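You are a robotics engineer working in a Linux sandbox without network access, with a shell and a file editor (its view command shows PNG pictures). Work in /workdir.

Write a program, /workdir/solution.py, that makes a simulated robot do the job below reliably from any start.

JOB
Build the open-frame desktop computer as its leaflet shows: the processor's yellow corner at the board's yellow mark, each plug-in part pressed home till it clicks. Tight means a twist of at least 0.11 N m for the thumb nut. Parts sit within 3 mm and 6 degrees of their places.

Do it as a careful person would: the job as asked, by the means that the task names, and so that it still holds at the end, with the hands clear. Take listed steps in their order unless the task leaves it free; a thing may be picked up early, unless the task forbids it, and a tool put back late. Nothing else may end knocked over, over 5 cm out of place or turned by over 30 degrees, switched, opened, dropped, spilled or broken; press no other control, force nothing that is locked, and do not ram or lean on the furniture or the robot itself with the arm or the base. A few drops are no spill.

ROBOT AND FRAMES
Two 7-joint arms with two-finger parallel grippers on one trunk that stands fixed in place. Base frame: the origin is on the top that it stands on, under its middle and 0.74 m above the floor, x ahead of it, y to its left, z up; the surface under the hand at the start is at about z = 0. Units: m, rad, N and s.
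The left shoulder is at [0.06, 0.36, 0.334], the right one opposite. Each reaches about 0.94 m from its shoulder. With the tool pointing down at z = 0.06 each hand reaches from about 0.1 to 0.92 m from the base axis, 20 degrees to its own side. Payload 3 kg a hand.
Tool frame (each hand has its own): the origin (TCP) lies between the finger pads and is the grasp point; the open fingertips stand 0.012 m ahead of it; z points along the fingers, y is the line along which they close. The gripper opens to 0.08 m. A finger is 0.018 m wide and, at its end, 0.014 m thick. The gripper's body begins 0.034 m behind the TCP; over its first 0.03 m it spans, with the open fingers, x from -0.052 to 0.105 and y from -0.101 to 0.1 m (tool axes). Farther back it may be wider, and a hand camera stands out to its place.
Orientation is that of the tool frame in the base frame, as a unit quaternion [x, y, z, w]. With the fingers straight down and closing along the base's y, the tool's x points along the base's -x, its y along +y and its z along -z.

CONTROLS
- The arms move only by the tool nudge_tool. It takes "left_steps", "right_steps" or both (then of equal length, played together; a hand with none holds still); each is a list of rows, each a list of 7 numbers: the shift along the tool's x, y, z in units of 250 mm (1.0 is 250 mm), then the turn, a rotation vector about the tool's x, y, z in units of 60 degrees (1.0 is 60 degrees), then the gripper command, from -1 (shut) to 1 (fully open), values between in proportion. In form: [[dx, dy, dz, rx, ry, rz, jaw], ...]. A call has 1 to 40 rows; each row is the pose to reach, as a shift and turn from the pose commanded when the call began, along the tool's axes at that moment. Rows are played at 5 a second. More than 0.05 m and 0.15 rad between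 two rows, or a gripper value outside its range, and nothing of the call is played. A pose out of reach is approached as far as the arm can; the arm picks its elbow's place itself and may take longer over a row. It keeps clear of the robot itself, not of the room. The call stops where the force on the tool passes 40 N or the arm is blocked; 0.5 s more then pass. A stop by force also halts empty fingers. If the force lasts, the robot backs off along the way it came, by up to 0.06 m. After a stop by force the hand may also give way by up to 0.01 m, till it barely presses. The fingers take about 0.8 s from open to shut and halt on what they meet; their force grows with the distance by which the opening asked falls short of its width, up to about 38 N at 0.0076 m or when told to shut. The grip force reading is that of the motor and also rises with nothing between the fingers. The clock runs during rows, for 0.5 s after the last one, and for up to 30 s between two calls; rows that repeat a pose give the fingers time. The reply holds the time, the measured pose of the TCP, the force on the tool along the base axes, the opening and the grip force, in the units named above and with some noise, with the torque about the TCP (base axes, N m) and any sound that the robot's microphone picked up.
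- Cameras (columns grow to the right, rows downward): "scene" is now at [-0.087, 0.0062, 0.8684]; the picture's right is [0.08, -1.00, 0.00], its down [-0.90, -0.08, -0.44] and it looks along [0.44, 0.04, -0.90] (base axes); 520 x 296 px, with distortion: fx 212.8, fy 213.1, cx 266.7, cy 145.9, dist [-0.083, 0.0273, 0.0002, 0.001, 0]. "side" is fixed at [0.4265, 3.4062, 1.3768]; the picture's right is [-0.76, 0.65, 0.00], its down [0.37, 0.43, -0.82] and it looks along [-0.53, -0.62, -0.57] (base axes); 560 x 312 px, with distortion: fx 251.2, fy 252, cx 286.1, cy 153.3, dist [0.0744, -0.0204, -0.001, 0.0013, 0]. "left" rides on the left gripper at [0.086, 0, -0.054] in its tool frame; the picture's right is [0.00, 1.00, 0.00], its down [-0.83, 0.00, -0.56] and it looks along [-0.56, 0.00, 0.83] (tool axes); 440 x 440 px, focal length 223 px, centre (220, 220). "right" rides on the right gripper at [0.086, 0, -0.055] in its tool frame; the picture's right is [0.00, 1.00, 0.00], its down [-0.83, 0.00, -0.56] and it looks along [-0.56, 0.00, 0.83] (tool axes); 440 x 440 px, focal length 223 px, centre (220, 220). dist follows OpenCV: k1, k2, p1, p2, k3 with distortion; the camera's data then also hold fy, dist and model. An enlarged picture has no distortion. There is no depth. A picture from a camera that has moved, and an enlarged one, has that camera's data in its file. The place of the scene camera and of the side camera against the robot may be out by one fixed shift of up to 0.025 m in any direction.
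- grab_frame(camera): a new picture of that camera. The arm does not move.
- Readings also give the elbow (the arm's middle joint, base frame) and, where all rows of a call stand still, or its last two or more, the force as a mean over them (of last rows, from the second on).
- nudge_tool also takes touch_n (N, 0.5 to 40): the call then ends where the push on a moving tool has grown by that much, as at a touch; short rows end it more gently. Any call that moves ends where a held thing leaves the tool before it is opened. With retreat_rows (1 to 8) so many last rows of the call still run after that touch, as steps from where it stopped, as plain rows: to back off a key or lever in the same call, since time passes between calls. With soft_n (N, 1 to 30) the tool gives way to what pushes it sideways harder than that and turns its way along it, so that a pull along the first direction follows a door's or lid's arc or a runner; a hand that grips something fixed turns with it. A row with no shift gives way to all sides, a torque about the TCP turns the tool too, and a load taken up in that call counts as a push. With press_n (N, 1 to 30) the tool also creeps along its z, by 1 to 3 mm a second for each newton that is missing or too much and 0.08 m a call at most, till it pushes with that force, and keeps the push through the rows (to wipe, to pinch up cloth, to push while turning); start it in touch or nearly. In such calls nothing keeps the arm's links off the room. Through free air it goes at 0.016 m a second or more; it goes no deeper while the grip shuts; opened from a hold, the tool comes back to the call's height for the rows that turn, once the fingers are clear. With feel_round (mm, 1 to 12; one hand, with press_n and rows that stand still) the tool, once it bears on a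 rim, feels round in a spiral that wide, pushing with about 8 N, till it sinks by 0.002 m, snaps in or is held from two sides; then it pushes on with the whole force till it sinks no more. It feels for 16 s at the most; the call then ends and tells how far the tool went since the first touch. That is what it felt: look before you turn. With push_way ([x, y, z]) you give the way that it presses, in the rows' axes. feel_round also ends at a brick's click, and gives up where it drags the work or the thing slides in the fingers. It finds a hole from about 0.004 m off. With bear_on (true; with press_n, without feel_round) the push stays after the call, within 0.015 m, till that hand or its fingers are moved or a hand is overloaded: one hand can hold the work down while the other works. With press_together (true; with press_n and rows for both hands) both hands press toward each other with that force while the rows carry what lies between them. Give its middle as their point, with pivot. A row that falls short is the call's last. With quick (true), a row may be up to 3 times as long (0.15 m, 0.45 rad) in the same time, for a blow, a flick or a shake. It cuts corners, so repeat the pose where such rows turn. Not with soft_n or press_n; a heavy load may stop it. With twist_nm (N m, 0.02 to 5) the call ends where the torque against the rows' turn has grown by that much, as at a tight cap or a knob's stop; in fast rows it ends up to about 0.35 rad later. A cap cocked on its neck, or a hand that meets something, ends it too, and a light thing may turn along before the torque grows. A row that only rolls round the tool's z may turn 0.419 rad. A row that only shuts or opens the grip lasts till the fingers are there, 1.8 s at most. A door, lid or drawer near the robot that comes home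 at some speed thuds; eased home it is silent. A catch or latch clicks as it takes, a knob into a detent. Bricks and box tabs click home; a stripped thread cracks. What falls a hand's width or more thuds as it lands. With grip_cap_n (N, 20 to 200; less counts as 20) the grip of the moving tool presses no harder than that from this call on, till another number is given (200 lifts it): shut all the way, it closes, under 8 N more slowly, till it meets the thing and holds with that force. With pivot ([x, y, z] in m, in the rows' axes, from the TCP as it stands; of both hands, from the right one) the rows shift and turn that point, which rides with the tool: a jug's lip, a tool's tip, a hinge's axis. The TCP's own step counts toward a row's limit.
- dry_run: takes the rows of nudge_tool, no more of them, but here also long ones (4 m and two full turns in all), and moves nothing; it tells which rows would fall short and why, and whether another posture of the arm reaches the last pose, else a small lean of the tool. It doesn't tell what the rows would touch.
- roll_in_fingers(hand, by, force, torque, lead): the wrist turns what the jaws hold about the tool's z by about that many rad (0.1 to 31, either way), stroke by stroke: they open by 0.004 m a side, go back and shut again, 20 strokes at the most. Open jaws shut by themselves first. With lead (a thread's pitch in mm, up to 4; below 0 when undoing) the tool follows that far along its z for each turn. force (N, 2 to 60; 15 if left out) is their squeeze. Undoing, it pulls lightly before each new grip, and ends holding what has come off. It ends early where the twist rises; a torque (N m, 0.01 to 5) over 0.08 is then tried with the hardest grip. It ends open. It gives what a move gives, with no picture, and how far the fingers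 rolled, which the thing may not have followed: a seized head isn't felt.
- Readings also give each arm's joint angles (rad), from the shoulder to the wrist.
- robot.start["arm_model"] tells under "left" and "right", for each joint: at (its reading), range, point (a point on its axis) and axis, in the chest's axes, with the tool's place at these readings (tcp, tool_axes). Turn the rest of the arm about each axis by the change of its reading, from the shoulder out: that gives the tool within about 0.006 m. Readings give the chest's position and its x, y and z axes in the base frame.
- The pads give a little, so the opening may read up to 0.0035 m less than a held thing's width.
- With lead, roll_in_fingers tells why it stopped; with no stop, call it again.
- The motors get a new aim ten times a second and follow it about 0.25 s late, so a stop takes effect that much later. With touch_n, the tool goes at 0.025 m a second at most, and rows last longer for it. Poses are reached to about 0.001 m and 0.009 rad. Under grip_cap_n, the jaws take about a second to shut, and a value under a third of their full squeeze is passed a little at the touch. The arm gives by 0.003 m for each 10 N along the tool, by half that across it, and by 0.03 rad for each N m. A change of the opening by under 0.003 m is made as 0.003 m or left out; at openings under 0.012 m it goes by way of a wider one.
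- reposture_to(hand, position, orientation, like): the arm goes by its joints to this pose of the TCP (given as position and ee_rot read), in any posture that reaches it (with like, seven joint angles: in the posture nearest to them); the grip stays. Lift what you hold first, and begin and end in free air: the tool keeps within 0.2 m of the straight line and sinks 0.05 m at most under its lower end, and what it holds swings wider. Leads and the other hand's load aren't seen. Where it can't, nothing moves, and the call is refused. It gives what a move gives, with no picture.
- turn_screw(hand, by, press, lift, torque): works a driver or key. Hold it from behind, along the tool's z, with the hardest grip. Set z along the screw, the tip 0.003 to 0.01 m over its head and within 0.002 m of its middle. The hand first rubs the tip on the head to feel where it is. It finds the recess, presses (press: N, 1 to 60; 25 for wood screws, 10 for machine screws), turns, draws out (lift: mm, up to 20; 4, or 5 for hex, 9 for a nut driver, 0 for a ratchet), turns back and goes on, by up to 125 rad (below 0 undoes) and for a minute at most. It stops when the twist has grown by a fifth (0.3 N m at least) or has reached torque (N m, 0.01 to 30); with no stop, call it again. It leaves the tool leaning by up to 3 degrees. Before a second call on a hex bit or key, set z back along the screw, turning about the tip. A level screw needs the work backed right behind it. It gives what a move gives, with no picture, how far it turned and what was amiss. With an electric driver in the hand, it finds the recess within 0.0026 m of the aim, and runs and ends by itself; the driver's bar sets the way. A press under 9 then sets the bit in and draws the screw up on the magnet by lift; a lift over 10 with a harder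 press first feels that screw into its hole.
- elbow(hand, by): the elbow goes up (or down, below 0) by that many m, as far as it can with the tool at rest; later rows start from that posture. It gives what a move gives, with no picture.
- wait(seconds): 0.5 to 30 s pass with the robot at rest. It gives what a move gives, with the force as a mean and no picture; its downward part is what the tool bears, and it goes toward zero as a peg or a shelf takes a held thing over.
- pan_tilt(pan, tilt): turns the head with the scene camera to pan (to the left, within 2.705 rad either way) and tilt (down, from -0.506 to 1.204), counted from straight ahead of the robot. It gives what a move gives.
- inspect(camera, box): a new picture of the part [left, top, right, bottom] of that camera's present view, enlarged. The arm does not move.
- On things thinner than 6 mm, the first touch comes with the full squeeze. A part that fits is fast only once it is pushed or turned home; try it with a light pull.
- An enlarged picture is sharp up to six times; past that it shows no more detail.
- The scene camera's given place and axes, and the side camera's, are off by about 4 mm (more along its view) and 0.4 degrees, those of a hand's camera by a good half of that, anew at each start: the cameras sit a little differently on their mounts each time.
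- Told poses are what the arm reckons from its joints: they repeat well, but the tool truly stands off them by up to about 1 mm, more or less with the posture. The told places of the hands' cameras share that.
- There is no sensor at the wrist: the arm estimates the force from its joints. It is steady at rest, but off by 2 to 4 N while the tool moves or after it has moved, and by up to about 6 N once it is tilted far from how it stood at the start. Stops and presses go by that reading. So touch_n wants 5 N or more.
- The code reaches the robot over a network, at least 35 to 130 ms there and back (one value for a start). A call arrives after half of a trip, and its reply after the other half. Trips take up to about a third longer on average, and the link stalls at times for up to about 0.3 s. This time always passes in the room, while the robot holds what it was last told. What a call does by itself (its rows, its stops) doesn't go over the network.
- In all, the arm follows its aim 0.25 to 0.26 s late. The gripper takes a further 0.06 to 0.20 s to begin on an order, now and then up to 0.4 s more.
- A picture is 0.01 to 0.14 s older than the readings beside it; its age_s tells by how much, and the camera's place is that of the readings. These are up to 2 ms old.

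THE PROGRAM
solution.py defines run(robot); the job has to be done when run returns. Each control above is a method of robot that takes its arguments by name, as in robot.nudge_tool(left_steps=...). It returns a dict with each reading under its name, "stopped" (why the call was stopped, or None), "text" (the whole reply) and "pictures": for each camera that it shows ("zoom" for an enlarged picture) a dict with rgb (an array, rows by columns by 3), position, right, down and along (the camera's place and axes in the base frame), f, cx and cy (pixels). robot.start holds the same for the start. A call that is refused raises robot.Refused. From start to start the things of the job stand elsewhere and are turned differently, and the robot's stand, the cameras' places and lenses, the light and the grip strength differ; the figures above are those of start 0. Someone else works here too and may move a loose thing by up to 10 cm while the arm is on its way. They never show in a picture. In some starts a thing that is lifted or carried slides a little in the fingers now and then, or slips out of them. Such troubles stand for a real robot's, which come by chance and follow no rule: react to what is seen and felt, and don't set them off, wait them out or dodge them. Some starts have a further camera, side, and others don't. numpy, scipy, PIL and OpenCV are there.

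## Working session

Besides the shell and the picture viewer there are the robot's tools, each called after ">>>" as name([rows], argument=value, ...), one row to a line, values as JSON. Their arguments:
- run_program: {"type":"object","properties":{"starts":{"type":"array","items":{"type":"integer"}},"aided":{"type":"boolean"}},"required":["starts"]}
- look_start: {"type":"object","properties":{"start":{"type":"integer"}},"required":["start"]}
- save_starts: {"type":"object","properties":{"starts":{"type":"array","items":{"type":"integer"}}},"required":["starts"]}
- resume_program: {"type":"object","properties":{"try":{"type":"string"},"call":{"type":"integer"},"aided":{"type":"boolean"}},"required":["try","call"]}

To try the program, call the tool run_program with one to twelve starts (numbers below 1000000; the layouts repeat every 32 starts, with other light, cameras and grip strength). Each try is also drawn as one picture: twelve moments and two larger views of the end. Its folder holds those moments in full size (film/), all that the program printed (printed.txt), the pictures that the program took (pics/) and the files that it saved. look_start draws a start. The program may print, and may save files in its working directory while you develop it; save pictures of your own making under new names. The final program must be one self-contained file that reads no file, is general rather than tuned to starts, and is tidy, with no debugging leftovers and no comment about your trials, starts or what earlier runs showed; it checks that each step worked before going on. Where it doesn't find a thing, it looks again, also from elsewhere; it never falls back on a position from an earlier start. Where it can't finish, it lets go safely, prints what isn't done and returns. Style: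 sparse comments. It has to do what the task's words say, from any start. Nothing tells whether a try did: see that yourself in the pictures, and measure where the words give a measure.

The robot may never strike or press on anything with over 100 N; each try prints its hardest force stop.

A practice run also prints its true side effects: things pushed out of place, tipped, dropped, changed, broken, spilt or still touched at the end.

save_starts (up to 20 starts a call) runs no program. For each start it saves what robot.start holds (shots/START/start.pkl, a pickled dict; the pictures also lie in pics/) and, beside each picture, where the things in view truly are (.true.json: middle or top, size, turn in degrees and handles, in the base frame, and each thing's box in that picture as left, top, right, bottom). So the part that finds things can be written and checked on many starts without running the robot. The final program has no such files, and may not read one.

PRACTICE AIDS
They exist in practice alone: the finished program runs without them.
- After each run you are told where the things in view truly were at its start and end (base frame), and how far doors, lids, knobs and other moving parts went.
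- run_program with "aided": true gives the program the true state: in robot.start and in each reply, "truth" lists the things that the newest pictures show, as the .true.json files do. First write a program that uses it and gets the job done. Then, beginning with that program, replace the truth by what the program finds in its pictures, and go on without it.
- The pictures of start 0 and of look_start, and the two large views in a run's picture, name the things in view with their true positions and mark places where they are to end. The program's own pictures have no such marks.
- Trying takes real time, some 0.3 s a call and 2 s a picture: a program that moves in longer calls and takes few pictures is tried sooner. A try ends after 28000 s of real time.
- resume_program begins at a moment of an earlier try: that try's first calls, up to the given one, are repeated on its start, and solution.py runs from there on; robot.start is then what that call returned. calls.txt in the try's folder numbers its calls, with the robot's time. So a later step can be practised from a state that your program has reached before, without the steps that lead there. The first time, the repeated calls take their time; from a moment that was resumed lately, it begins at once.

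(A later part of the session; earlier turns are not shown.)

```bash
cd /workdir && cat dev/p6_grip.py
```

```text
# ---------------------------------------------------------------- choosing a grip

DOWN = np.array([0, 0, -1.0])
NUT_OPENING = 19.5
PAD_FACE = np.array([(x, 0, z) for x in np.arange(-8.5, 9) for z in np.arange(-9.875, 12, 0.25)])


class Seat:
    """Where a part belongs on its `base`. It meets the base `mouth` above there; it may be let go `stands` above."""

    def __init__(self, part, base, place, mouth, stands=0.0):
        self.part, self.base, self.local, self.mouth, self.stands = part, base, pose(*place), mouth, stands
        self.clicks = part not in (SPACER, BOARD, NUT, PROCESSOR, PAD)

    @property
    def T(self):
        return self.base.T @ self.local


class Grip:
    """The tool's pose in the part's frame; the fingertips reach `depth` past the face that they come from."""

    def __init__(self, T, width, depth=0.0, cost=0.0, rough=False):
        self.T, self.width, self.depth, self.cost, self.rough = T, width, depth, cost, rough


@functools.lru_cache(None)
def grips(part, way, tilts=(0,)):
    """Grips that come along `way`, one of the part's axes; the best come first."""
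    way, found = np.array(way), []
    down = np.abs(way).argmax()
    for across, sign, whole in itertools.product({0, 1, 2} - {down}, (1, -1), (False, True)):
        body = part.body.copy()
        if whole:
            body[across] = part.shape.points[:, across].min(), part.shape.points[:, across].max()
        size, middle = body[:, 1] - body[:, 0], body.mean(1)
        repeated = down == 2 and (part.turns != 1 and sign < 0 or part.turns in (0, 4) and across == 0)
        repeated |= whole and (way[2] < 0 or np.abs(body - part.body).max() < 2)
        if size[across] > 68 or repeated or (part is BUTTON and across == 2):
            continue
        T = np.eye(4)
        T[:3, 1], T[:3, 2] = sign * np.eye(3)[across], way
        T[:3, 0] = np.cross(T[:3, 1], T[:3, 2])
        length = size[3 - down - across]
        depths = {min(d, size[down] - 0.3) for d in (3.3, 4.5, 5.5, 6.5, 8, 11, 14, 18, 22)}
        offsets = np.linspace(-1, 1, 11) * max(length / 2 - 9, length / 2 + 4 if length < 45 else 0)
        if part.turns == 0 and across != 2:
            depths, offsets = (depths, [0]) if down == 2 else ([size[down] - 0.3], offsets)
        pads = [grid((8, 0, 9), 1) + (0, side * (size[across] / 2 - 0.8), 3) for side in (-1, 1)]
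        for depth, offset, tilt in itertools.product(depths, offsets, tilts):
            G = T.copy()
            G[:3, 3] = middle + way * (depth - size[down] / 2) + offset * T[:3, 0]
            G = G @ pose(ry=tilt) @ pose(z=-12)
            overlap, under = min(1, (length / 2 + 9 - abs(offset)) / min(18, length)), apply(G, PAD_FACE)
            area = ((under > body[:, 0]) & (under < body[:, 1])).all(1).mean() * 18 * 22
            cost = (16 * min(18, length) / (area + 1) + 2 * (1 - overlap) + abs(offset) / 20 + abs(tilt) / 12
                    + size[across] / 100)
            if (cost < 16 and clearance(finger_shape(round(size[across]) + 2), G, [(part.shape, pose())]) > 0
                    and (not whole or all(part.shape.distance(apply(G, pad)).min() < 0 for pad in pads))):
                found.append(Grip(G, size[across], depth, cost + whole))
    return sorted(found, key=lambda grip: grip.cost)


def equals(part, T):
    """The poses that leave the part looking as it does at T."""
    return [T @ pose(rz=turn) for turn in np.arange(0, 360, 360 / (part.turns or 36))]


def room_for(tool, opening, things):
    """How far the hand keeps off the things, the bench and the zone that the robot guards round its arms' feet."""
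    hand = hand_shape(round(2 * opening) / 2)
    palm = apply(tool, hand.samples[hand.samples[:, 2] < -33, :3])[:, :2] - SHOULDERS[int(tool[1, 3] < 0)]
    room = min(norm(palm, axis=1).min() - 103, 0.8 + apply(tool, hand.points)[:, 2].min())
    return room if room < 0 else min(room, clearance(hand, tool, things))


def hidden(tool, things):
    """Does anything stand between the hand's camera and its fingertips?"""
    eye = (tool @ MOUNT)[:3, 3]
    sight = apply(tool, (0, 0, 8)) - eye
    return any(shape.cast(apply(inv(T), eye), unit(sight)[None] @ T[:3, :3])[0][0] < norm(sight) - 3 for shape, T in things)


def tightness(room):
    return np.inf if room < 0.3 else 1.5 / (room + 0.3)


def awkward(tool):
    return 0.1 * (1 + tool[0, 0])


def loosened(width):
    return max(12.0, width + 4)


def screwing(tool, seat):
    return hand_down(*seat.T[:2, 3], seat.T[2, 3] + 16.5, yaw_of(tool) + 180)


def nut_hold(aside, lean):
    """Leans the hand about its fingertips and sets the pads' middle aside from the nut's."""
    return pose(aside, 0, 12, ry=lean) @ pose(z=-12)


class Plan:
    """`arm` takes the thing with `grip`; with a `second` grip it then hands it to the other arm."""

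    def __init__(self, cost=np.inf, arm=None, grip=None, opening=None, tool=None, second=None):
        self.cost, self.arm, self.grip, self.opening, self.tool, self.second = cost, arm, grip, opening, tool, second


class Planner:
    """Weighs grips on one thing; `slack` is how much tighter than planned a seat may turn out."""

    def __init__(self, bench, thing, slack=0.0, without=()):
        self.bench, self.thing, self.slack = bench, thing, slack
        self.efforts, self.rooms, self.known_seconds = {}, {}, {}
        self.things = bench.standing(thing, *without) + bench.walls()[:2]

    def effort(self, arm, T):
        key = arm, tuple(np.round(T[:3, 3] / 30)), tuple(np.round(T[:3, :3].ravel() * 3))
        if key not in self.efforts:
            space = Space(arm.chain, self.bench.room, [], ())
            self.efforts[key] = 0.4 * arm.posture(T, space, False, abs(T[2, 2]) < 0.8)[0]
        return self.efforts[key] + self.refusals(arm, T)

    def refusals(self, arm, T):
        return sum(2 * near(S, T, 15, 181) + 7 * near(S, T, 6, 20) for other, S in self.bench.refused if other is arm)

    def taking(self, tool, grip):
        """The cost of taking the thing with the tool there, and how far to open for it."""
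        options = []
        for extra in 16, 10, 6:
            opening = max(12, min(80, grip.width + extra))
            room = room_for(tool, opening, self.things)
            options.append((tightness(room) + 4 / extra, opening))
            if room > 3:
                break
        cost, opening = min(options)
        return cost + (np.isfinite(cost) and hidden(tool, self.things)), opening

    def setting(self, tool, grip, seat):
        """The cost of setting the thing down with the tool there, and how far above its seat to let go."""
        if seat.part is NUT:
            upright = screwing(tool, seat)
            room = room_for(shifted(tool, z=4), 20, self.things)
            cost = tightness(room + self.slack) + 4 * hidden(upright, self.things)
            return cost + (np.isfinite(cost) and 60 / (np.ptp(self.arc(upright)) + 1)), 0.0
        options = [(np.inf, 0.0)]
        for rise in np.unique(np.linspace(0, seat.stands, 3)):
            above = shifted(tool, z=rise)
            room = min(room_for(above, opening, self.things) for opening in (grip.width, loosened(grip.width)))
            cost = tightness(room if room > 0.3 else min(0.3, room + self.slack))
            options.append((cost + (0.7 + rise / 3 if rise else 0), rise))
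            if room > 2:
                break
        return min(options)

    def arc(self, tool, hold=(0, 0)):
        """How far the hand can roll either way round a nut."""
        def free(angle):
            key = round(yaw_of(tool @ pose(rz=angle)) / 2), hold
            if key not in self.rooms:
                self.rooms[key] = room_for(tool @ pose(rz=angle) @ nut_hold(*hold), NUT_OPENING, self.things)
            return self.rooms[key] > 0.5
        return np.array([way * len(list(itertools.takewhile(free, way * np.arange(1, 25)))) for way in (-2, 2)])

    def endings(self, grip, seat):
        return [(*self.setting(T @ grip.T, grip, seat), T @ grip.T) for T in equals(seat.part, seat.T)]

    def easiest(self, arm, options):
        """Of (cost, extra, tool) options, the best once the arm's effort is counted."""
        best = np.inf, None, None
        for cost, extra, tool in sorted(options, key=lambda option: option[0] + awkward(option[2])):
            if cost + awkward(tool) >= best[0]:
                break
            best = min(best, (cost + awkward(tool) + self.effort(arm, tool), extra, tool), key=lambda option: option[0])
        return best

    def direct(self, seat):
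        """One hand takes the thing from above and sets it in."""
        part, best = self.thing.part, Plan()
        for grip in grips(part, tuple(DOWN), (0, -15, 15)) if self.thing.T[2, 2] > 0.7 else ():
            if grip.cost + 0.7 >= best.cost:
                break
            ends = self.endings(grip, seat)
            if grip.cost + min(end[0] for end in ends) + 0.4 >= best.cost:
                continue
            starts = [(*self.taking(T @ grip.T, grip), T @ grip.T) for T in equals(part, self.thing.T)]
            for arm in self.bench.arms:
                start, end = self.easiest(arm, starts), self.easiest(arm, ends)
                if grip.cost + start[0] + end[0] < best.cost:
                    best = Plan(grip.cost + start[0] + end[0], arm, grip, *start[1:])
        return best

    def seconds(self, seat, arm):
        """The best few grips with which that arm can set the thing in, each with its cost."""
        if arm not in self.known_seconds:
            found = []
            for grip in grips(seat.part, tuple(DOWN)):
                if found and grip.cost > found[0][0] + 1.2:
                    break
                cost = grip.cost + self.easiest(arm, self.endings(grip, seat))[0]
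                found = sorted(found + [(cost, grip)], key=lambda pair: pair[0])
            self.known_seconds[arm] = [(cost, grip) for cost, grip in found[:30] if np.isfinite(cost)]
        return self.known_seconds[arm]

    def least(self, seat, *arms):
        """What it costs to set the thing in with the best of these arms, wherever it is taken from."""
        return min([cost for arm in arms for cost, _ in self.seconds(seat, arm)], default=np.inf)

    def relayed(self, seat):
        """One hand takes the thing as it lies and hands it to the other."""
        part, best = self.thing.part, Plan()
        for arm in self.bench.arms:
            seconds = self.seconds(seat, arm.other)
            for T in equals(part, self.thing.T) if seconds else ():
                way = np.round(DOWN @ T[:3, :3] * 0.62)
                if DOWN @ T[:3, :3] @ way < (0.8 if part.turns else 0.99):
                    continue
                for grip in grips(part, tuple(way), (0, -15, 15, -30, 30)):
                    if grip.cost + seconds[0][0] + 0.8 >= best.cost:
                        break
                    cost, opening = self.taking(T @ grip.T, grip)
                    cost += grip.cost
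                    for more, second in seconds:
                        if cost + more >= best.cost:
                            break
                        total = cost + more + tightness(between(grip, second))
                        if total < best.cost and total + self.effort(arm, T @ grip.T) < best.cost:
                            best = Plan(total + self.effort(arm, T @ grip.T), arm, grip, opening, T @ grip.T, second)
        return best

    def pinch(self, v):
        """Judges a pinch of yaw, lean, roll and shift from the thing's middle: (cost, (grip, opening), tool)."""
        thing = self.thing
        tool = hand_down(*thing.middle, *v[:2]) @ pose(rx=v[2]) @ pose(v[3], 0, v[5])
        P = apply(inv(tool) @ thing.T, thing.part.shape.samples[:, :3])
        P = P[(np.abs(P[:, 0]) < 9) & (P[:, 2] < 12)]
        if len(P) < 4 or P[:, 2].min() < -26 or not 3 < np.ptp(P[:, 1]) < 72:
            return np.inf, None, None
        width, middle = np.ptp(P[:, 1]), (P[:, 1].max() + P[:, 1].min()) / 2
        ends = [P[side * (P[:, 1] - middle) > width / 2 - 0.5] for side in (-1, 1)]
        hold = min(np.minimum(9 - np.abs(end[:, 0]), 12 - end[:, 2]).max() for end in ends)
        aside = np.sign(v[4]) * np.clip(abs(v[4]) - 25, 0, 38 - width / 2)
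        tool, opening = tool @ pose(y=middle + aside), np.clip(width + 2 * abs(aside) + 9, 12, 80)
        skew = 1 - np.abs(tool[:3, 1] @ thing.T[:3, :3]).max() if thing.part.turns else 0
        cost = 8 / (hold + 0.01) + 20 * skew + (np.abs(v[1:4]) / (40, 15, 40)).sum() + (abs(middle) + abs(aside)) / 6
        if cost < 25:
            wrist = np.array([apply(tool, (0, 0, -back)) for back in (130, 190, 250, 310)])
            free = np.min([ball_distance(wrist, STAND) - 20] + [box_distance(wrist, *b) for b in self.bench.room]) - 55
            room = min(room_for(tool, jaw, self.things) for jaw in np.linspace(opening, width, 2 + int(abs(aside) / 6)))
            cost += min(tightness(room), 30 - room) + max(0, 10 - free) / 5
        else:
            cost += 60
        return cost, (Grip(inv(thing.T) @ tool, width, 18 - P[:, 2].min(), rough=True), opening), tool

    def rough(self):
        """Any pinch by which the thing can be carried to a roomier place."""
        rng, reach = np.random.default_rng(len(self.bench.refused)), self.thing.part.radius
        low, high = np.array([(-180, -35, -25, -reach - 6, -60, -reach / 2 - 12), (180, 60, 25, reach + 6, 60, 6)])
        seeds = rng.uniform(low, high, (2500, 6))
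        seeds[:, 1:3] *= rng.random((2500, 2)) < (0.7, 0.3)
        options = []
        for v in sorted(seeds, key=lambda v: self.pinch(v)[0])[:24]:
            best = self.pinch(v)
            for spread in 0.97 ** np.arange(70):
                step = rng.normal(size=6) * spread * (12, 12, 8, 5, 15, 3) * (rng.random(6) < 0.5)
                trial = self.pinch(v + step)
                v, best = (v + step, trial) if trial[0] < best[0] else (v, best)
            options += [best] * int(best[0] < 30)
        log('pinches', np.array([option[0] for option in options]))  #dbg
        (cost, extra, tool), arm = min(((self.easiest(arm, options), arm) for arm in self.bench.arms), key=lambda pair: pair[0][0])
        return Plan() if tool is None else Plan(cost, arm, *extra, tool)


def between(first, second):
    """The room between two hands that hold one part."""
    least = 6.0
    for a, b in (first.width, second.width + 10), (loosened(first.width) + 2, second.width):
        least = min(least, clearance(hand_shape(round(a)), first.T, [(hand_shape(round(b)), second.T)]))
        if least < 0.3:
            break
    return least
```

```bash
cd /workdir && sed -n 1,390p dev/p7_job.py
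```

```text
# ---------------------------------------------------------------- the job

# Where else to try, along and across the hand, when a part rests on the rim of its seat.
ASIDE = [(0, 0), (1.3, 0), (-1.3, 0), (0, 1.2), (0, -1.2), (2.6, 0), (-2.6, 0)]


def leaning(thing, angle, heading):
    """The thing's pose tipped by that angle, its lowest point staying level."""
    axis = pose(rz=heading)[:3, 1]
    T = pose(*thing.middle) @ twist(np.r_[0, 0, 0, angle * axis]) @ pose(*-thing.middle) @ thing.T
    return shifted(T, z=thing.points[:, 2].min() - apply(T, thing.part.shape.points)[:, 2].min())


class Stroke:
    """One turn of the hand round a nut, from the roll `low` to `high`."""

    def __init__(self, board, tool, hold, low, high):
        self.board, self.hold, self.low, self.high, self.span = board, hold, low, high, high - low
        self.worth = min(self.span, 54) - max(0, 40 - self.span) - 1.5 * abs(hold[0]) - abs(hold[1]) / 1.5
        angles = np.linspace(low, high, int(self.span / (8.4 if any(hold) else 23.5)) + 2)
        self.on_board = [inv(board.T) @ tool @ pose(rz=angle) @ nut_hold(*hold) for angle in angles]

    @property
    def poses(self):
        return [self.board.T @ T for T in self.on_board]

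    def turn(self, arm, sink=0.0, **options):
        """Grips, turns while it sinks by `sink`, lets go and turns back; tells whether the turn got to its end."""
        arm.move(shifted(self.poses[0], z=0.4 * sink))
        arm.open_to(0)
        heights = sink * np.linspace(0.4, -0.6, len(self.poses))
        arrived = arm.move(*[shifted(T, z=z) for T, z in zip(self.poses, heights)][1:], **options)
        arm.open_to(NUT_OPENING)
        arm.move(*(T for T in self.poses[-2::-1] if gap(T, self.poses[0])[1] <= gap(arm.aim, self.poses[0])[1]))
        return arrived

    def repeat(self, arm, angle):
        """Turns by at least that angle, and tells by how much."""
        rows = [(T, 0) for T in self.poses + self.poses[-1:]]
        rows += [(T, NUT_OPENING) for T in self.poses[::-1] + self.poses[:1]]
        count = 40 // len(rows)
        calls = int(np.ceil(angle / (count * self.span)))
        for _ in range(calls):
            if not arm.play(rows * count):
                arm.open_to(NUT_OPENING)
                arm.move(self.poses[0])
        return calls * count * self.span


class Job:
    def __init__(self, robot):
        self.robot, self.bench, self.seats, self.doubts = robot, Bench(robot), [], []
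        self.at_hand, self.missing, self.fell, self.moves = None, None, False, 0

    def list_seats(self):
        frame, board = self.bench.frame, self.bench.board
        self.seats = [
            *(Seat(SPACER, frame, (x, y, 12), 26) for x, y in STUDS), Seat(BOARD, frame, (0, 0, 29), 12.2),
            *(Seat(NUT, board, (x, y, 0), 9.2) for x, y in STUDS),
            Seat(DRIVE, board, (-14, -47, 3), 4.3, 2.8), Seat(PROCESSOR, board, (-10, 12, 3), 2.9, 3.2),
            Seat(STICK, board, (4, 73, 2.5), 9.5), Seat(WIRELESS, board, (-36, 73, 1.5), 5.5),
            Seat(SINK, board, (-10, 12, 7.3), 7), Seat(FAN, board, (-10, 12, 41.8), 5.6),
            Seat(MEMORY, board, (35, 4, 2), 5.4, 3.8), Seat(MEMORY, board, (56, 4, 2), 5.4, 3.8),
            Seat(BUTTON, board, (76, -46, 1.5), 7.5), Seat(POWER, board, (77, 4, 2), 10), Seat(CARD, board, (-11, -71, 2.5), 9)]

    def build(self):
        while self.seats:
            self.fill(self.seats[0])
            checkpoint(self, len(self.seats) - 1, self.seats.pop(0))  #dbg
            continue  #dbg
            del self.seats[0]

    def fill(self, seat):
        bench, troubles = self.bench, 0
        bench.refused, bench.barren, self.moves = [], [], 0
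        if seat.part is PAD:
            self.at_hand = next(thing for thing in bench.things if thing.part is PAD)
            self.write_off(seat)
        for _ in range(14):
            try:
                self.recover()
                loose = [thing for thing in bench.things if thing.part is seat.part and not thing.fitted]
                self.at_hand = thing = min(loose, key=lambda t: gap(t.T, seat.T)[0]) if loose else bench.seek(seat.part)
                if self.fell_in(thing, seat) or self.set_in(self.take(thing, seat), seat):
                    return self.note_fitted(thing, seat)
            except Lost:
                self.write_off(seat)
            except Trouble as trouble:  #dbg
                log('TROUBLE', trouble)  #dbg
                troubles += 1  #dbg
                if troubles > 2:  #dbg
                    raise  #dbg
                bench.refused = []  #dbg
                if not any(arm.held for arm in bench.arms):  #dbg
                    self.write_off(seat)  #dbg
            except Trouble:
                troubles += 1
                if troubles > 2:
                    raise
                bench.refused = []
                if not any(arm.held for arm in bench.arms):
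                    self.write_off(seat)
        raise Trouble(f'the {seat.part.name} would not go in')

    def write_off(self, seat):
        """Forgets where the part at hand is, and notes where to look for it."""
        lost = self.at_hand
        if lost in self.bench.things and not lost.fitted:
            log('LOST', lost.part.name, show(lost.T))  #dbg
            self.bench.things.remove(lost)
            hints, self.fell = [lost.T], isinstance(lost.on, Arm)
            if self.fell:
                hints = [T for T in (lost.origin, seat.T) if norm((lost.T - T)[:2, 3]) < 12 and T[2, 3] > 6]
            elif lost.doubtful:
                self.bench.barren.append(lost.middle)
            self.missing = lost.part, lost.middle, hints

    def recover(self):
        for arm in self.bench.arms:
            if arm.held:
                self.put_down(arm)
        if self.missing:
            for arm in self.bench.arms:
                arm.rise()
            found, self.missing = self.bench.seek(*self.missing), None
            if self.fell and found.part.radius > 35:
                self.mind_block(found)

    def mind_block(self, fallen):
        """A part that fell near the processor's block may have knocked it away; that is seen to at the end."""
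        for thing in self.bench.things:
            close = gap(thing.T, fallen.T)[0] < fallen.part.radius + 100
            if thing.part is PAD and close and self.seats[-1].part is not PAD:
                self.seats.append(Seat(PAD, self.bench.footing, (*thing.T[:2, 3], 0, 0, 0, yaw_of(thing.T)), 0))

    def note_fitted(self, thing, seat):
        thing.put(seat.T, seat.base)
        thing.fitted = True
        if seat.part is BOARD:
            thing.put(thing.T, None)
            self.bench.board = thing
            self.bench.frame.put(self.bench.frame.T, thing)
            for other in self.seats:
                if other.base.part is BOARD:
                    other.base = thing

    def fell_in(self, thing, seat):
        """A part that has dropped into its seat needs no more than a press."""
        clicks = self.bench.clicks
        if thing.part is PAD:
            thing.put(min((thing.T @ turn for turn in [pose(), *PAD.rivals]), key=lambda T: gap(T, seat.T)[1]), None)
            return near(thing.T, seat.T, 30, 20)
        if thing.part is SPACER and abs(thing.T[2, 2]) > 0.98:
            if norm(thing.middle - apply(seat.T, SPACER.shape.middle)) < 4:
                return True
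        for T in equals(seat.part, seat.T) if thing.part is not NUT else ():
            off = untwist(inv(T) @ thing.T)
            if np.abs(off[:2]).max() < 1.6 and off[2] < seat.mouth - 0.8 and norm(off[3:]) < 4:
                seat.local = inv(seat.base.T) @ T
                thing.put(T, None)
                if seat.clicks:
                    self.press(thing)
                return self.bench.clicks > clicks or not seat.clicks
        return False

    # ---- looking closely

    def viewpoint(self, arm, tool, height):
        """Goes to a place above and beside the pose that is `height` short of the tool's."""
        self.bench.use(arm)
        q = arm.posture(tool, arm.space(hands=False), False)[1]
        if q is None:
            return False
        space, options = arm.space(), []
        for k, (x, y) in enumerate([(-60, 0), (-35, 40), (-35, -40), (0, 50), (0, -50), (45, 0), (0, 0)]):
            free, above, angles = arm.lifted(tool @ pose(x, y, -height), q, space, 20, -tool[:3, 2])
            if not arm.chain.line(angles, tool @ pose(z=(inv(tool) @ above)[2, 3])):
                free = -np.inf
            options.append((min(free, 15) - k / 2, above, angles))
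            if free > 14:
                break
        free, above, q = max(options, key=lambda option: option[0])
        return np.isfinite(free) and arm.go(above, q)

    def come_near(self, arm, goal):
        return arm.glide(goal @ pose(z=min(0.0, (inv(goal) @ arm.aim)[2, 3])), goal)

    def locate(self, thing, views, reach, leans=(), spins=1):
        """Corrects the pose of a part from pictures; it may have tipped by any of `leans`."""
        part, shape, middle = thing.part, thing.part.shape, thing.middle
        self.bench.dress(views, thing)
        spin = 0 if part.turns == 0 and abs(thing.T[2, 2]) > 0.9 else min(4.0, 150 / part.radius)
        axes, shifts = pose(*middle), grid((reach, reach, 1.5), 1.5)

        def best(poses, loose):
            guesses = [turned(T, middle, rz=a) for T in poses for a in np.unique(spin * np.arange(-spins, spins + 1))]
            free = (3, 3, 3, 4, 4, spin) if loose else (3, 3, 1, 0.3, 0.3, spin)
            return search(shape, guesses, views, shifts, free, 'table', 1.5, axes, 3 + 3 * loose)

        askew = np.abs(thing.T[2, :3]).max() < 0.999 and (part.turns or abs(thing.T[2, 2]) > 0.04)
        fit = best([thing.T], askew)
        if leans and fit.score < 0.75:
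            tipped = best([leaning(thing, angle, heading) for angle in leans for heading in range(0, 360, 45)], True)
            log('  tipped', tipped.score, show(tipped.T), 'plain', fit.score)  #dbg
            fit = tipped if tipped.score > fit.score + 0.1 else fit
        if part in (PROCESSOR, BUTTON) and thing.on is None:
            fits = [fit] + [search(shape, [fit.T @ turn], views, grid((3, 3, 0), 1.5), (3, 3, 1, 0.3, 0.3, 2), 'table', 1.5, axes)
                            for turn in part.rivals]
            log('  rivals', [(round(f.score, 2), round(off_colour(shape, f.T, views), 2)) for f in fits])  #dbg
            fit = max(fits, key=lambda option: option.score - off_colour(shape, option.T, views) + 0.02 * (option is fit))
        log('locate', part.name, fit.score, round(off_colour(shape, fit.T, views), 2), show(fit.T), 'moved', untwist(inv(axes) @ fit.T @ inv(thing.T) @ axes))  #dbg
        dump('loc', self.robot, views, shape, thing.T, fit.T)  #dbg
        if fit.score > 0.35:
            thing.put(fit.T, thing.on)
        return fit.score > 0.35

    def regard(self, arm):
        """Corrects the pose of the held part, which may have slid down or swung in the fingers."""
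        thing = arm.held
        views = self.bench.dress([arm.frame_on(np.vstack([thing.points, thing.points + 6 * DOWN]), 5)], thing)
        shape, T, long = thing.part.shape, thing.T, thing.part.radius > 35
        tilt = min(0.5, (thing.part.radius / 60) ** 2)
        fit = refine(shape, T, views, (0.6, 0.4, 0.3, tilt, tilt, tilt), 'any', arm.T)
        down = unit(DOWN - DOWN @ arm.T[:3, 1] * arm.T[:3, 1])
        slides, lead = np.outer(np.arange(-1, max(1.0, self.depth(arm)), 0.5), down), 0.1
        small = range(-8, 9, 2) if long else [0], slides, (0.4, 0.4, 2, tilt, 2 if long else tilt, tilt)
        large = range(-42, 43, 3), grid((12, 0, 12), 1) @ arm.T[:3, :3].T, (2, 0.4, 2, tilt, 3, tilt)
        for swings, shifts, free in small, large:
            guesses = [arm.T @ pose(ry=angle) @ thing.local for angle in swings]
            slid = search(shape, guesses, views, shifts, free, 'any', 1, arm.T, 6)
            log('regard', thing.part.name, fit.score, untwist(inv(arm.T) @ fit.T @ inv(thing.local))[[0, 1, 2, 4]], slid.score, untwist(inv(arm.T) @ slid.T @ inv(thing.local))[[0, 1, 2, 4]], 'SLID' * int(slid.score > fit.score + lead))  #dbg
            fit = slid if slid.score > fit.score + lead else fit
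            if fit.score > 0.5:
                break
            lead = 0.25 if fit.score > 0.35 else 0.1
        dump('held', self.robot, views, shape, T, fit.T)  #dbg
        if fit.score < 0.28:
            self.put_down(arm)
        thing.put(fit.T, arm)

    def depth(self, arm):
        """How far the fingertips reach past the held part's near face."""
        part, local = arm.held.part, arm.held.local
        line = apply(inv(local), [(x, 0, z) for z in np.arange(-22, 12, 0.5) for x in (-7, 0, 7)])
        within = ((line > part.body[:, 0]) & (line < part.body[:, 1])).all(1)
        return 34 - within.argmax() // 3 * 0.5 if within.any() else 0.0

    # ---- taking

    def plan(self, thing, seat, attempt):
        """Direct, by way of the other hand, or first to a roomier place, whichever is easiest."""
        planner = Planner(self.bench, thing)
        plan, least = planner.direct(seat), planner.least(seat, *self.bench.arms)
        if plan.cost > least + 8:
            plan = min(plan, planner.relayed(seat), key=lambda option: option.cost)
        excess = plan.cost - least - 5.5 * (plan.second is not None)
        allowed = 5 + 6 * self.moves + 8 * (thing.on is not None) - 3 * max(0, attempt - 2)
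        if excess > allowed:
            rough = planner.rough()
            log('excess', excess, allowed, 'rough', rough.cost)  #dbg
            plan = rough if rough.cost + allowed - 3 < excess else plan
        return plan

    def take(self, thing, seat):
        self.at_hand = thing
        for attempt in range(9):
            plan = self.plan(thing, seat, attempt)
            if plan.arm is None:
                break
            arm, grip = plan.arm, plan.grip
            log('plan', thing.part.name, plan.cost, arm.side, 'grip', show(grip.T), 'depth', grip.depth, 'open', plan.opening, show(plan.tool), plan.second and show(plan.second.T))  #dbg
            thing.put(plan.tool @ inv(grip.T), thing.on)
            if self.grasp(arm, thing, grip, plan.opening):
                arm.move(shifted(arm.aim, z=30), touch_n=25)
                arm.rise()
                if grip.rough:
                    self.moves += 1
                    self.put_down(arm)
                self.regard(arm)
                return arm if plan.second is None else self.hand_over(arm, seat)
        if seat is self.seats[0] and not thing.doubtful:
            self.make_room(thing)
        raise Trouble(f'no grip on the {thing.part.name}')

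    def make_room(self, thing):
        """Lays aside the loose part that keeps the hand from the thing."""
        needed = {seat.part for seat in self.seats} - {PAD}
        loose = [other for other in self.bench.things if other is not thing and other.part in needed and not other.fitted]
        loose.sort(key=lambda other: other.part.shape.distance(apply(inv(other.T), thing.points)).min())
        self.bench.refused = []
        for other in loose[:3]:
            if Planner(self.bench, thing, without=[other]).rough().arm:
                log('MAKE ROOM', other.part.name)  #dbg
                seat = next(seat for seat in self.seats[::-1] if seat.part is other.part)
                self.put_down(self.take(other, seat), thing)

    def examine(self, arm, thing, grip, opening):
        """Looks at the thing and its neighbours from two places; tells whether the grip still suits."""
        planned, back = thing.T @ grip.T, grip.depth + 18
        leans = (7, 14, 21) if thing.part in (PROCESSOR, CARD) and thing.on is None else ()
        views, offered = [arm.frame_on(thing.points, 14)], thing.on is arm.other
        if not (offered or self.locate(thing, views, 9, leans) or self.locate(thing, views, 12, (), 4)):
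            if thing.on is self.bench.holder and self.bench.find_base(thing.on) > 4:
                return False
            raise Lost
        thing.doubtful = False
        for other in self.bench.things:
            if (other is not thing and other.on is None and other.part is not REST and other.part.radius < 100
                    and clearance(hand_shape(round(opening)), planned, [(other.part.shape, other.T)]) < 5):
                self.locate(other, [arm.frame_on(other.points, 10)], 4.5)
        tool = thing.T @ grip.T
        if not near(tool, planned, 20, 14):
            return False
        if not self.come_near(arm, tool @ pose(z=-back)):
            self.bench.refused.append((arm, tool))
            return False
        if not self.locate(thing, views + [arm.frame_on(thing.points, 8)], 3):
            if offered:
                return False
            raise Lost
        tool = thing.T @ grip.T
        log('room', room_for(tool, opening, self.bench.standing(thing)))  #dbg
        if offered and between(arm.other.grip, grip) < -1:
            return False
        return near(tool, planned, 20, 14) and room_for(tool, opening, self.bench.standing(thing)) > -0.3

    def grasp(self, arm, thing, grip, opening):
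        arm.open_to(max(opening, 50))
        if self.viewpoint(arm, thing.T @ grip.T, grip.depth + 18):
            if not self.examine(arm, thing, grip, opening):
                return False
            tool = thing.T @ grip.T
            arm.open_to(opening)
            arm.move(tool @ pose(z=-grip.depth - 6), tool, step=4, touch_n=7)
            if near(arm.T, tool, np.clip(0.3 * grip.depth, 1.5, 3.5), 2):
                self.ease(arm)
                arm.open_to(0)
                log('width', arm.width, 'for', grip.width, 'N', arm.squeeze, untwist(inv(tool) @ arm.T)[:3])  #dbg
                if (-0.6 * grip.width if grip.rough else -3.5) < arm.width - grip.width < 1.5:
                    self.attach(arm, thing, grip)
                    return True
                if arm.width < 0.7 and thing.on is not arm.other:
                    self.bench.refused.append((arm, tool))
                    arm.open_to(opening)
                    arm.move(arm.aim @ pose(z=-grip.depth - 18), step=8)
                    raise Lost
                arm.open_to(opening)
            log('MISSED', untwist(inv(tool) @ arm.T))  #dbg
            arm.move(arm.aim @ pose(z=-grip.depth - 18), step=8)
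        self.bench.refused.append((arm, thing.T @ grip.T))
        return False

    def attach(self, arm, thing, grip):
        """The pads centre the part and square it."""
        off = untwist(inv(arm.T) @ thing.T @ grip.T) * (1, 0, 1, 0, thing.part.radius > 15, 0)
        thing.origin, arm.attitude = (thing.origin, arm.home) if thing.on is arm.other else (thing.T, arm.aim)
        thing.local, thing.on = twist(off) @ inv(grip.T), arm
        if grip.rough:
            thing.local = shifted(thing.local, y=-apply(thing.local, thing.part.body.mean(1))[1])

    def hand_over(self, giver, seat):
        thing, taker = giver.held, giver.other
        seconds = Planner(self.bench, thing).seconds(seat, taker)
        for attempt in range(4):
            cost, grip = min(((cost + tightness(between(giver.grip, second) + 0.7), second) for cost, second in seconds),
                             key=lambda pair: pair[0], default=(np.inf, None))
            taker.park()
            before, meetings = thing.local, self.meetings(giver, grip) if np.isfinite(cost) else []
            if not meetings:
                break
            T, q = meetings[attempt % len(meetings)]
            if not giver.go(T @ inv(before), q):
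                continue
            self.regard(giver)
            steady = near(before, thing.local, 15, 10) and between(giver.grip, grip) > -0.7
            if steady and self.grasp(taker, thing, grip, grip.width + 10):
                giver.open_to(loosened(giver.width + 2))
                giver.move(giver.aim @ pose(z=-40), step=8)
                giver.glide(giver.aim @ pose(z=-70))
                giver.park()
                self.regard(taker)
                return taker
        taker.park()
        self.put_down(giver)

    def meetings(self, giver, grip):
        """Poses of the held part at which the other hand can take it, with the giver's joint angles."""
        thing, taker = giver.held, giver.other
        turns = Rotation.random(4000, random_state=0).as_matrix()
        liking = sum(turns @ G[:3, 2] @ unit(np.array([0.3, -np.sign(arm.home[1, 3]), -1]))
```

```bash
cd /workdir && sed -n 391,800p dev/p7_job.py
```

```text
                     for arm, G in ((giver, inv(thing.local)), (taker, grip.T)))
        options = []
        for k, i in enumerate(np.argsort(-liking)[:240:8]):
            T = pose(380 + 60 * (k % 2), 0, 220 + 60 * (k % 3))
            T[:3, :3] = turns[i]
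            T = T @ pose(*-thing.part.shape.middle)
            cost, q = giver.posture(T @ inv(thing.local), giver.space(taker.q), True, False)
            if q is not None:
                options.append((cost + taker.posture(T @ grip.T, taker.space(q, False), False, False)[0], T, q))
        options.sort(key=lambda option: option[0])
        log('meetings', np.array([o[0] for o in options]))  #dbg
        return [(T, q) for cost, T, q in options[:3] if np.isfinite(cost)]

    def put_down(self, arm, away=None):
        """Lays the held part on a free patch of the bench, to be found anew; if it can, as it was picked up."""
        thing, bench = arm.held, self.bench
        log('PUT DOWN', thing.part.name)  #dbg
        bench.use(arm)
        spots = np.r_[300.0, 0, 10] + grid((260, 500, 0), 20)
        free = np.min([box_distance(spots, *b) for b in bench.boxes() + bench.room] + [ball_distance(spots, STAND) - 100], 0)
        stretch = np.maximum(0, np.abs(norm(spots[:, None, :2] - SHOULDERS, axis=-1) - 490) - 150).sum(1)
        liking = np.minimum(free - thing.part.radius, 70) - norm(spots[:, :2] - arm.T[:2, 3], axis=1) / 20 - stretch / 6
        if away:
            liking += np.minimum(0, norm(spots - away.middle, axis=1) - thing.part.radius - 130)
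        for attitude in arm.attitude, arm.home:
            tools = (self.laying(arm, attitude, spot) for spot in spots[np.argsort(-liking)[:120:4]])
            for tool in itertools.islice((tool for tool in tools if tool is not None), 4):
                self.lay(arm, tool)
        self.lay(arm, thing.origin @ arm.grip.T, 12)
        raise Trouble(f'no place to lay the {thing.part.name} down')

    def lay(self, arm, tool, wider=30):
        """Lowers the held part till it touches and lets it go; returns only if the hand can't get there."""
        thing = arm.held
        if arm.go(shifted(tool, z=70)):
            arm.move(shifted(tool, z=20), step=8, touch_n=10)
            arm.move(shifted(tool, z=-12), step=3, touch_n=6)
            arm.open_to(arm.width + wider)
            thing.put(thing.T, None)
            arm.move(shifted(arm.aim, z=50), step=10)
            raise Lost

    def laying(self, arm, attitude, spot):
        """The tool's best pose for laying the held part on that spot."""
        thing, options, opening = arm.held, [], min(80, arm.width + 30)
        planner, shape = Planner(self.bench, thing), thing.part.shape
        for turn in range(0, 360, 30):
            tool = pose(rz=turn) @ attitude
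            tool[:3, 3] = spot * (1, 1, 0) - tool[:3, :3] @ apply(thing.local, shape.middle)
            tool[2, 3] -= apply(tool @ thing.local, shape.points)[:, 2].min()
            room = min(room_for(shifted(tool, z=8), opening, planner.things), clearance(shape, tool @ thing.local, planner.things))
            options.append((tightness(room - 4), None, tool))
        cost, _, tool = planner.easiest(arm, options)
        return tool if cost < 7 else None

    # ---- setting

    def align(self, arm, seat, doubtful):
        """Brings the held part over its seat; gives the height at which the hand has to let go."""
        thing, base, sure = arm.held, seat.base, doubtful and seat.base.part is FRAME
        if sure:
            self.bench.find_base(base)
        for _ in range(4):
            planner = Planner(self.bench, thing, 2.0)
            cost, rise, tool = planner.easiest(arm, planner.endings(arm.grip, seat))
            if tool is None or planner.refusals(arm, tool) and cost > planner.least(seat, arm.other) + 2:
                break
            seat.local = inv(base.T) @ tool @ thing.local
            points, before = apply(seat.T, thing.part.shape.points), thing.local
            if not self.viewpoint(arm, tool, seat.mouth + 24):
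                self.bench.refused.append((arm, tool))
                continue
            views = [arm.frame_on(points, 45)]
            if not self.find_seat(seat, views, not sure):
                sure = True
                self.bench.find_base(base)
                continue
            self.regard(arm)
            if not self.come_near(arm, self.tool_at(arm, seat, seat.mouth + 16)):
                self.bench.refused.append((arm, tool))
                continue
            self.find_seat(seat, views + [arm.frame_on(points, 45)])
            if thing.part in (SPACER, NUT) and not self.find_stud(arm, seat) and not sure:
                sure = True
                self.bench.find_base(base)
                continue
            self.regard(arm)
            if doubtful or thing.part in (MEMORY, CARD):
                self.side_look(arm, seat)
            if near(before, thing.local, 5, 3):
                log('rise', rise, 'depth', self.depth(arm))  #dbg
                return rise
        self.put_down(arm)

    def find_seat(self, seat, views, wary=False):
        """Corrects the pose of the seat's base; tells whether it is about where it was. The bare frame shows too little
        from close by to be followed far."""
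        base, place = seat.base, seat.T[:3, 3]
        self.bench.dress(views, base)

        def best(angles, reach, grain):
            guesses = [turned(base.T, place, rz=angle) for angle in angles]
            return search(base.part.shape, guesses, views, grid((reach, reach, 0), grain), (3, 3, 1, 0, 0, 1), 'table', grain, pose(*place))

        fit = best([0], 6, 1.5)
        wide = best(range(-8, 9, 2), 24, 2) if wary or base.part is BOARD else fit
        log('base', fit.score, (fit.T @ seat.local - seat.T)[:3, 3], show(fit.T)[[0, 1, 2, 5]], *(['wide', wide.score, (wide.T @ seat.local - seat.T)[:3, 3]] * int(wide.score > fit.score + 0.03)))  #dbg
        if wide.score > fit.score + 0.03:
            if base.part is FRAME and not near(fit.T @ seat.local, wide.T @ seat.local, 3, 2):
                return False
            fit = wide
        dump('base', self.robot, views, base.part.shape, base.T, fit.T)  #dbg
        if fit.score > 0.29:
            base.put(fit.T, base.on)
        return fit.score > 0.29

    def side_look(self, arm, seat):
        """The other hand looks from the side how the held part stands over its seat."""
        other, thing, base, space, options = arm.other, arm.held, seat.base, arm.other.space(), []
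        target = apply(seat.T, (0, 0, seat.mouth + 15))
        stances = (290, 170), (250, 130), (360, 220)
        for side, aside, (far, high) in itertools.product((90, -90), (0, -25, 25), stances):
            heading = yaw_of(arm.T) + side + aside
            tool = hand_down(*apply(pose(*target, rz=heading), (far - 86, 0, high - 54)), heading + 180, -8)
            cost, q = other.posture(tool, space, True, False)
            options.append((cost + abs(aside) / 25, tool, q))
        cost, tool, q = min(options, key=lambda option: option[0])
        log('side look', cost, show(tool))  #dbg
        if q is None or not other.go(tool, q):
            return
        other.open_to(80)
        views = self.bench.dress([other.frame_on(np.vstack([thing.points, target - (0, 0, 30)]), 30)], base)
        fit = search(base.part.shape, [base.T], views, grid((4, 4, 0), 1), (2, 2, 1, 0, 0, 0.5), 'table', 1, pose(*target))
        dump('sideb', self.robot, views, base.part.shape, base.T, fit.T)  #dbg
        log('  base', fit.score, (fit.T @ seat.local - seat.T)[:3, 3])  #dbg
        if fit.score > 0.25:
            views[0].T = base.T @ inv(fit.T) @ views[0].T
            guesses = [arm.T @ pose(ry=angle) @ thing.local for angle in range(-6, 7, 2)]
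            fit = search(thing.part.shape, guesses, self.bench.dress(views, thing), grid((5, 0, 5), 1) @ arm.T[:3, :3].T,
                         (2, 0.05, 2, 0.05, 2, 0.05), 'any', 1, arm.T)
            dump('side', self.robot, views, thing.part.shape, thing.T, fit.T)  #dbg
            log('  part', fit.score, untwist(inv(arm.T) @ fit.T @ inv(thing.local))[[0, 1, 2, 4]])  #dbg
            if fit.score > 0.4:
                thing.put(fit.T, arm)

    def find_stud(self, arm, seat):
        tip = shifted(seat.T, z=seat.mouth - 9.2)
        views = self.bench.dress([arm.frame_on(apply(tip, STUD.shape.points), 8)], self.bench.frame)
        fit = search(STUD.shape, [tip], views, grid((2, 2, 0), 0.25), (1, 1, 0, 0, 0, 0), 'any', 0.25)
        log('stud', fit.score, (fit.T - tip)[:2, 3])  #dbg
        dump('stud', self.robot, views, STUD.shape, tip, fit.T)  #dbg
        if fit.score > 0.45:
            seat.local = seat.local @ inv(tip) @ fit.T
        return fit.score > 0.45

    def tool_at(self, arm, seat, rise):
        return shifted(seat.T, z=rise) @ inv(arm.held.local)

    def height(self, arm, seat):
        return arm.held.T[2, 3] - seat.T[2, 3]

    def set_in(self, arm, seat):
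        """Sets the held part in and lets it go; tells whether it is home."""
        thing, clicks = arm.held, self.bench.clicks
        if seat.part is PAD:
            self.lay(arm, seat.T @ arm.grip.T)
            self.put_down(arm)
        for attempt in range(4):
            rise = self.align(arm, seat, attempt > 0)
            if self.lower(arm, seat, rise, attempt > 1):
                break
        else:
            self.put_down(arm)
        if seat.part is NUT:
            return self.screw_down(arm, seat)
        self.ease(arm, 2.0 * seat.clicks)
        arm.open_to(loosened(arm.width + 1))
        thing.put(seat.T, seat.base)
        arm.move(shifted(arm.aim, z=30), step=8)
        arm.rise()
        if self.bench.clicks > clicks:
            return True
        if rise and not self.sits(arm, thing, seat):
            return False
        if seat.clicks:
            self.press(thing)
        return self.bench.clicks > clicks or not seat.clicks

    def lower(self, arm, seat, rise, firm):
        """Lowers the held part to `rise` above its seat, or into it; feels about if it rests on the rim."""
        clicks, width = self.bench.clicks, arm.width
        arm.move(self.tool_at(arm, seat, seat.mouth + 8), step=8)
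        for x, y in ASIDE:
            def at(height):
                return self.tool_at(arm, seat, height) @ pose(x, y)
            arm.move(at(seat.mouth + 3), step=4, touch_n=10)
            rest, level, hard = arm.force[2], arm.moment, False
            if not arm.balked:
                arm.move(at(rise or -3.5), step=2, touch_n=7)
            arm.check_hold(width - 2)
            if arm.balked and self.height(arm, seat) > seat.mouth - 2.5:
                self.bench.refused.append((arm, at(0)))
                break
            log('lowered', x, y, untwist(inv(seat.T) @ arm.held.T)[:3], arm.force[2] - rest)  #dbg
            if rise:
                if self.height(arm, seat) < rise + 1.2:
                    return True
            elif not seat.clicks:
                if self.height(arm, seat) < (6.8 if seat.part is NUT else 3.5):
                    return True
            else:
                inside = self.height(arm, seat) < seat.mouth - 2.5
                self.push(arm, rest, 12, clicks, level)
                hard = firm or self.height(arm, seat) < seat.mouth - 2
                if hard:
                    self.push(arm, rest, 24 if inside else 32, clicks)
                log('pushed', untwist(inv(seat.T) @ arm.held.T)[:3])  #dbg
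                if self.bench.clicks > clicks or inside and seat.part.radius > 38:
                    return True
            arm.move(at(seat.mouth + 4), step=4)
            if hard:
                break
        arm.move(self.tool_at(arm, seat, seat.mouth + 20), step=8)
        return False

    def push(self, arm, rest, most, clicks, level=None, floor=0.0):
        """Pushes down by steps till it clicks, the force is `most` over `rest` or the moment has left `level`."""
        for _ in range(20):
            log('push', arm.T[2, 3], arm.force[2] - rest, 0 if level is None else (arm.moment - level) @ arm.T[:3, 1])  #dbg
            lopsided = level is not None and abs((arm.moment - level) @ arm.T[:3, 1]) > 0.42
            ended = self.bench.clicks > clicks or arm.force[2] - rest > most or lopsided or arm.T[2, 3] < floor
            if ended or not arm.move(shifted(arm.aim, z=-1.5), step=1):
                break

    def ease(self, arm, short=0.0):
        """Takes the push off the hand, all but `short` of the way that the arm has given."""
        arm.move(shifted(arm.aim, z=max(0.0, arm.T[2, 3] - arm.aim[2, 3] - short)))

    def sits(self, arm, thing, seat):
        """Looks from above whether a part that was let go lies within its seat."""
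        arm.open_to(max(arm.jaw, 50))
        if not self.viewpoint(arm, arm.aim @ pose(z=(inv(arm.aim) @ thing.T)[2, 3] - thing.part.body[2, 1]), 30):
            return True
        views = [arm.frame_on(thing.points, 20)]
        self.find_seat(seat, views)
        if not self.locate(thing, views, 4.5):
            raise Lost
        off = untwist(inv(seat.T) @ thing.T)
        log('sits', off)  #dbg
        return np.abs(off[:2]).max() < 1.3 and abs(off[5]) < 3

    def press(self, thing):
        """Presses on the part's top with shut fingers."""
        planner = Planner(self.bench, thing)
        top = apply(thing.T, (0, 0, thing.part.body[2, 1] + 12))
        tools = [hand_down(*top, yaw_of(thing.T) + yaw) for yaw in range(0, 360, 90)]
        options = [(tightness(room_for(tool, 0, planner.things)), None, tool) for tool in tools]
        (_, _, tool), arm = min(((planner.easiest(arm, options), arm) for arm in self.bench.arms),
                                key=lambda pair: pair[0][0] + 0.002 * gap(pair[1].T, thing.T)[0])
        if tool is not None and self.viewpoint(arm, tool, 25):
            arm.open_to(0)
            self.come_near(arm, shifted(tool, z=25))
            arm.move(shifted(tool, z=10), step=8)
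            rest, clicks = arm.force[2], self.bench.clicks
            arm.move(shifted(tool, z=-3), step=2, touch_n=6)
            self.push(arm, rest, 33, clicks, floor=tool[2, 3] - 4)
            log('pressed', arm.T[2, 3] - tool[2, 3], self.bench.clicks - clicks)  #dbg
            arm.move(shifted(tool, z=25), step=8)
            arm.rise()

    # ---- the thumb nuts

    def strokes_for(self, arm, tool, nut):
        """The longest stroke, and where that is short, also those that begin first and end last. In a short stroke the
        fingers may slip on the nut's flats before it is tight."""
        planner, space, options = Planner(self.bench, nut), arm.space(), []
        least = min(0.0, space.clearance(arm.q, False)[0] - 3)

        def limit(way, lean):
            reached, q = 0, arm.q
            for angle in way * np.arange(15):
                (q,), (solved,) = arm.chain.solve(tool @ pose(rz=angle) @ nut_hold(0, lean), [q], rounds=8)
                if not solved or space.clearance(q, False)[0] < least:
                    break
                reached = angle
            return reached

        for lean in 0, -12, 12, -20, 20:
            limits = limit(-4, lean), limit(4, lean)
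            for aside, start in itertools.product((0, -2, 2, -3, 3, -4, 4), (0, -6, 6)):
                low, high = np.clip(start + planner.arc(tool @ pose(rz=start), (aside, lean)), *limits)
                if high - low >= 10 and abs(aside - lean / 12) <= 4:
                    options.append(Stroke(self.bench.board, tool, (aside, lean), low, high))
            best = max(options, key=lambda stroke: stroke.worth, default=Stroke(self.bench.board, tool, (0, 0), -5, 5))
            if best.span > 40:
                break
        log('arc', [(s.hold, s.low, s.span) for s in [best] + ([min(options, key=lambda s: s.low - s.worth / 99), max(options, key=lambda s: s.high + s.worth / 99)] if options else [])], limits, show(tool))  #dbg
        if best.span > 44 or not options:
            return [best]
        first = min(options, key=lambda stroke: stroke.low - stroke.worth / 99)
        return [best, first, max(options, key=lambda stroke: stroke.high + stroke.worth / 99)]

    def screw_down(self, arm, seat):
        """Turns the nut by strokes until it resists and comes down no farther; tells whether its thread took.
        A nut that slides right down the stud is the wrong way up."""
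        nut, squeeze = arm.held, arm.squeeze
        stroke, *others = self.strokes_for(arm, screwing(arm.aim, seat), nut)
        self.ease(arm)
        arm.open_to(NUT_OPENING)
        nut.put(shifted(seat.T, z=4.3), seat.base)
        arm.move(stroke.poses[0])
        first, down, turned_by = self.nut_height(arm, nut, seat), 0.0, 0.0
        if first < seat.T[2, 3] + 2:
            log('NUT UPSIDE DOWN', first - seat.T[2, 3])  #dbg
            nut.put(seat.T @ overturned(NUT), seat.base)
            turned_by = np.inf
        while down < 3.2 and turned_by < (3600 if down > 0.7 else 1200):
            if turned_by == 0 or down < 0.3 and turned_by > 400:
                for _ in range(int(200 / stroke.span) + 1):
                    stroke.turn(arm, 1.2)
            turned_by += stroke.repeat(arm, 150)
            down = first - self.nut_height(arm, nut, seat)
            log('strokes', turned_by, down)  #dbg
        if down > 0.7 and not any(self.tighten(arm, nut, seat, stroke, squeeze, k > 0) for k in range(4)):
            self.doubts.append('a thumb nut did not come tight')
        for other in 2 * others:
            other.turn(arm)
        log('nut end', first - self.nut_height(arm, nut, seat), first - seat.T[2, 3], 'N', squeeze, 't', self.robot.t)  #dbg
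        arm.move(shifted(arm.aim, z=35), step=8)
        arm.rise()
        return down > 0.7

    def tighten(self, arm, nut, seat, stroke, squeeze, again):
        """Turns until the nut resists, then on with the fingers slipping; tells whether it stood fast meanwhile."""
        stops = []
        while len(stops) * stroke.span < 700 and sum(stops[-5:]) < 3:
            stops.append(not stroke.turn(arm, twist_nm=0.007 * squeeze))
        before = self.nut_height(arm, nut, seat)
        stroke.repeat(arm, 400)
        sunk = before - self.nut_height(arm, nut, seat)
        log('tighten', ''.join('.X'[s] for s in stops), sunk)  #dbg
        return abs(sunk) < 0.35 and (again or sum(stops[-5:]) >= 3)

    def nut_height(self, arm, nut, seat):
        """The frame may slide under the strokes, so the hand follows the nut, or the board if the nut shows badly."""
        for again in False, True:
            views, upright = self.bench.dress([arm.frame_on(nut.points, 10)], nut), screwing(arm.T, seat)
            fit = search(NUT.shape, [nut.T], views, grid((0, 1, 5), 0.5) @ upright[:3, :3].T, (0.1, 1, 2, 0, 0, 0), 'any', 0.5, upright)
            log('  nut seen', fit.score, (fit.T - nut.T)[:3, 3])  #dbg
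            if fit.score > 0.55:
                seat.base.put(shifted(seat.base.T, *(fit.T - nut.T)[:2, 3] / 2), None)
            if fit.score > 0.55 or again:
                return fit.T[2, 3]
            local = inv(seat.T) @ arm.aim
            arm.move(shifted(arm.aim, z=30), step=8)
            self.find_seat(seat, [arm.frame_on(nut.points, 45)])
            arm.move(shifted(seat.T @ local, z=30), seat.T @ local, step=4, touch_n=7)

    def withdraw(self):
        for arm in self.bench.arms:
            if arm.held:
                with contextlib.suppress(Lost, Trouble):
                    self.put_down(arm)
                if arm.held and arm.width < 0.7:
                    self.bench.things.remove(arm.held)
        for arm in self.bench.arms:
            with contextlib.suppress(Lost, Trouble):
                arm.park()


def run(robot):
    job = Job(robot)
    try:
        job.bench.overview()
        job.bench.survey()
        job.list_seats()
        job.build()
    except (Trouble, robot.Refused) as trouble:
        undone = ', '.join(seat.part.name for seat in job.seats) or 'every step'
        print(f'Stopped: {trouble}. Not done: {undone}.')
    for doubt in job.doubts:
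        print(f'Not done: {doubt}.')
    job.withdraw()
```

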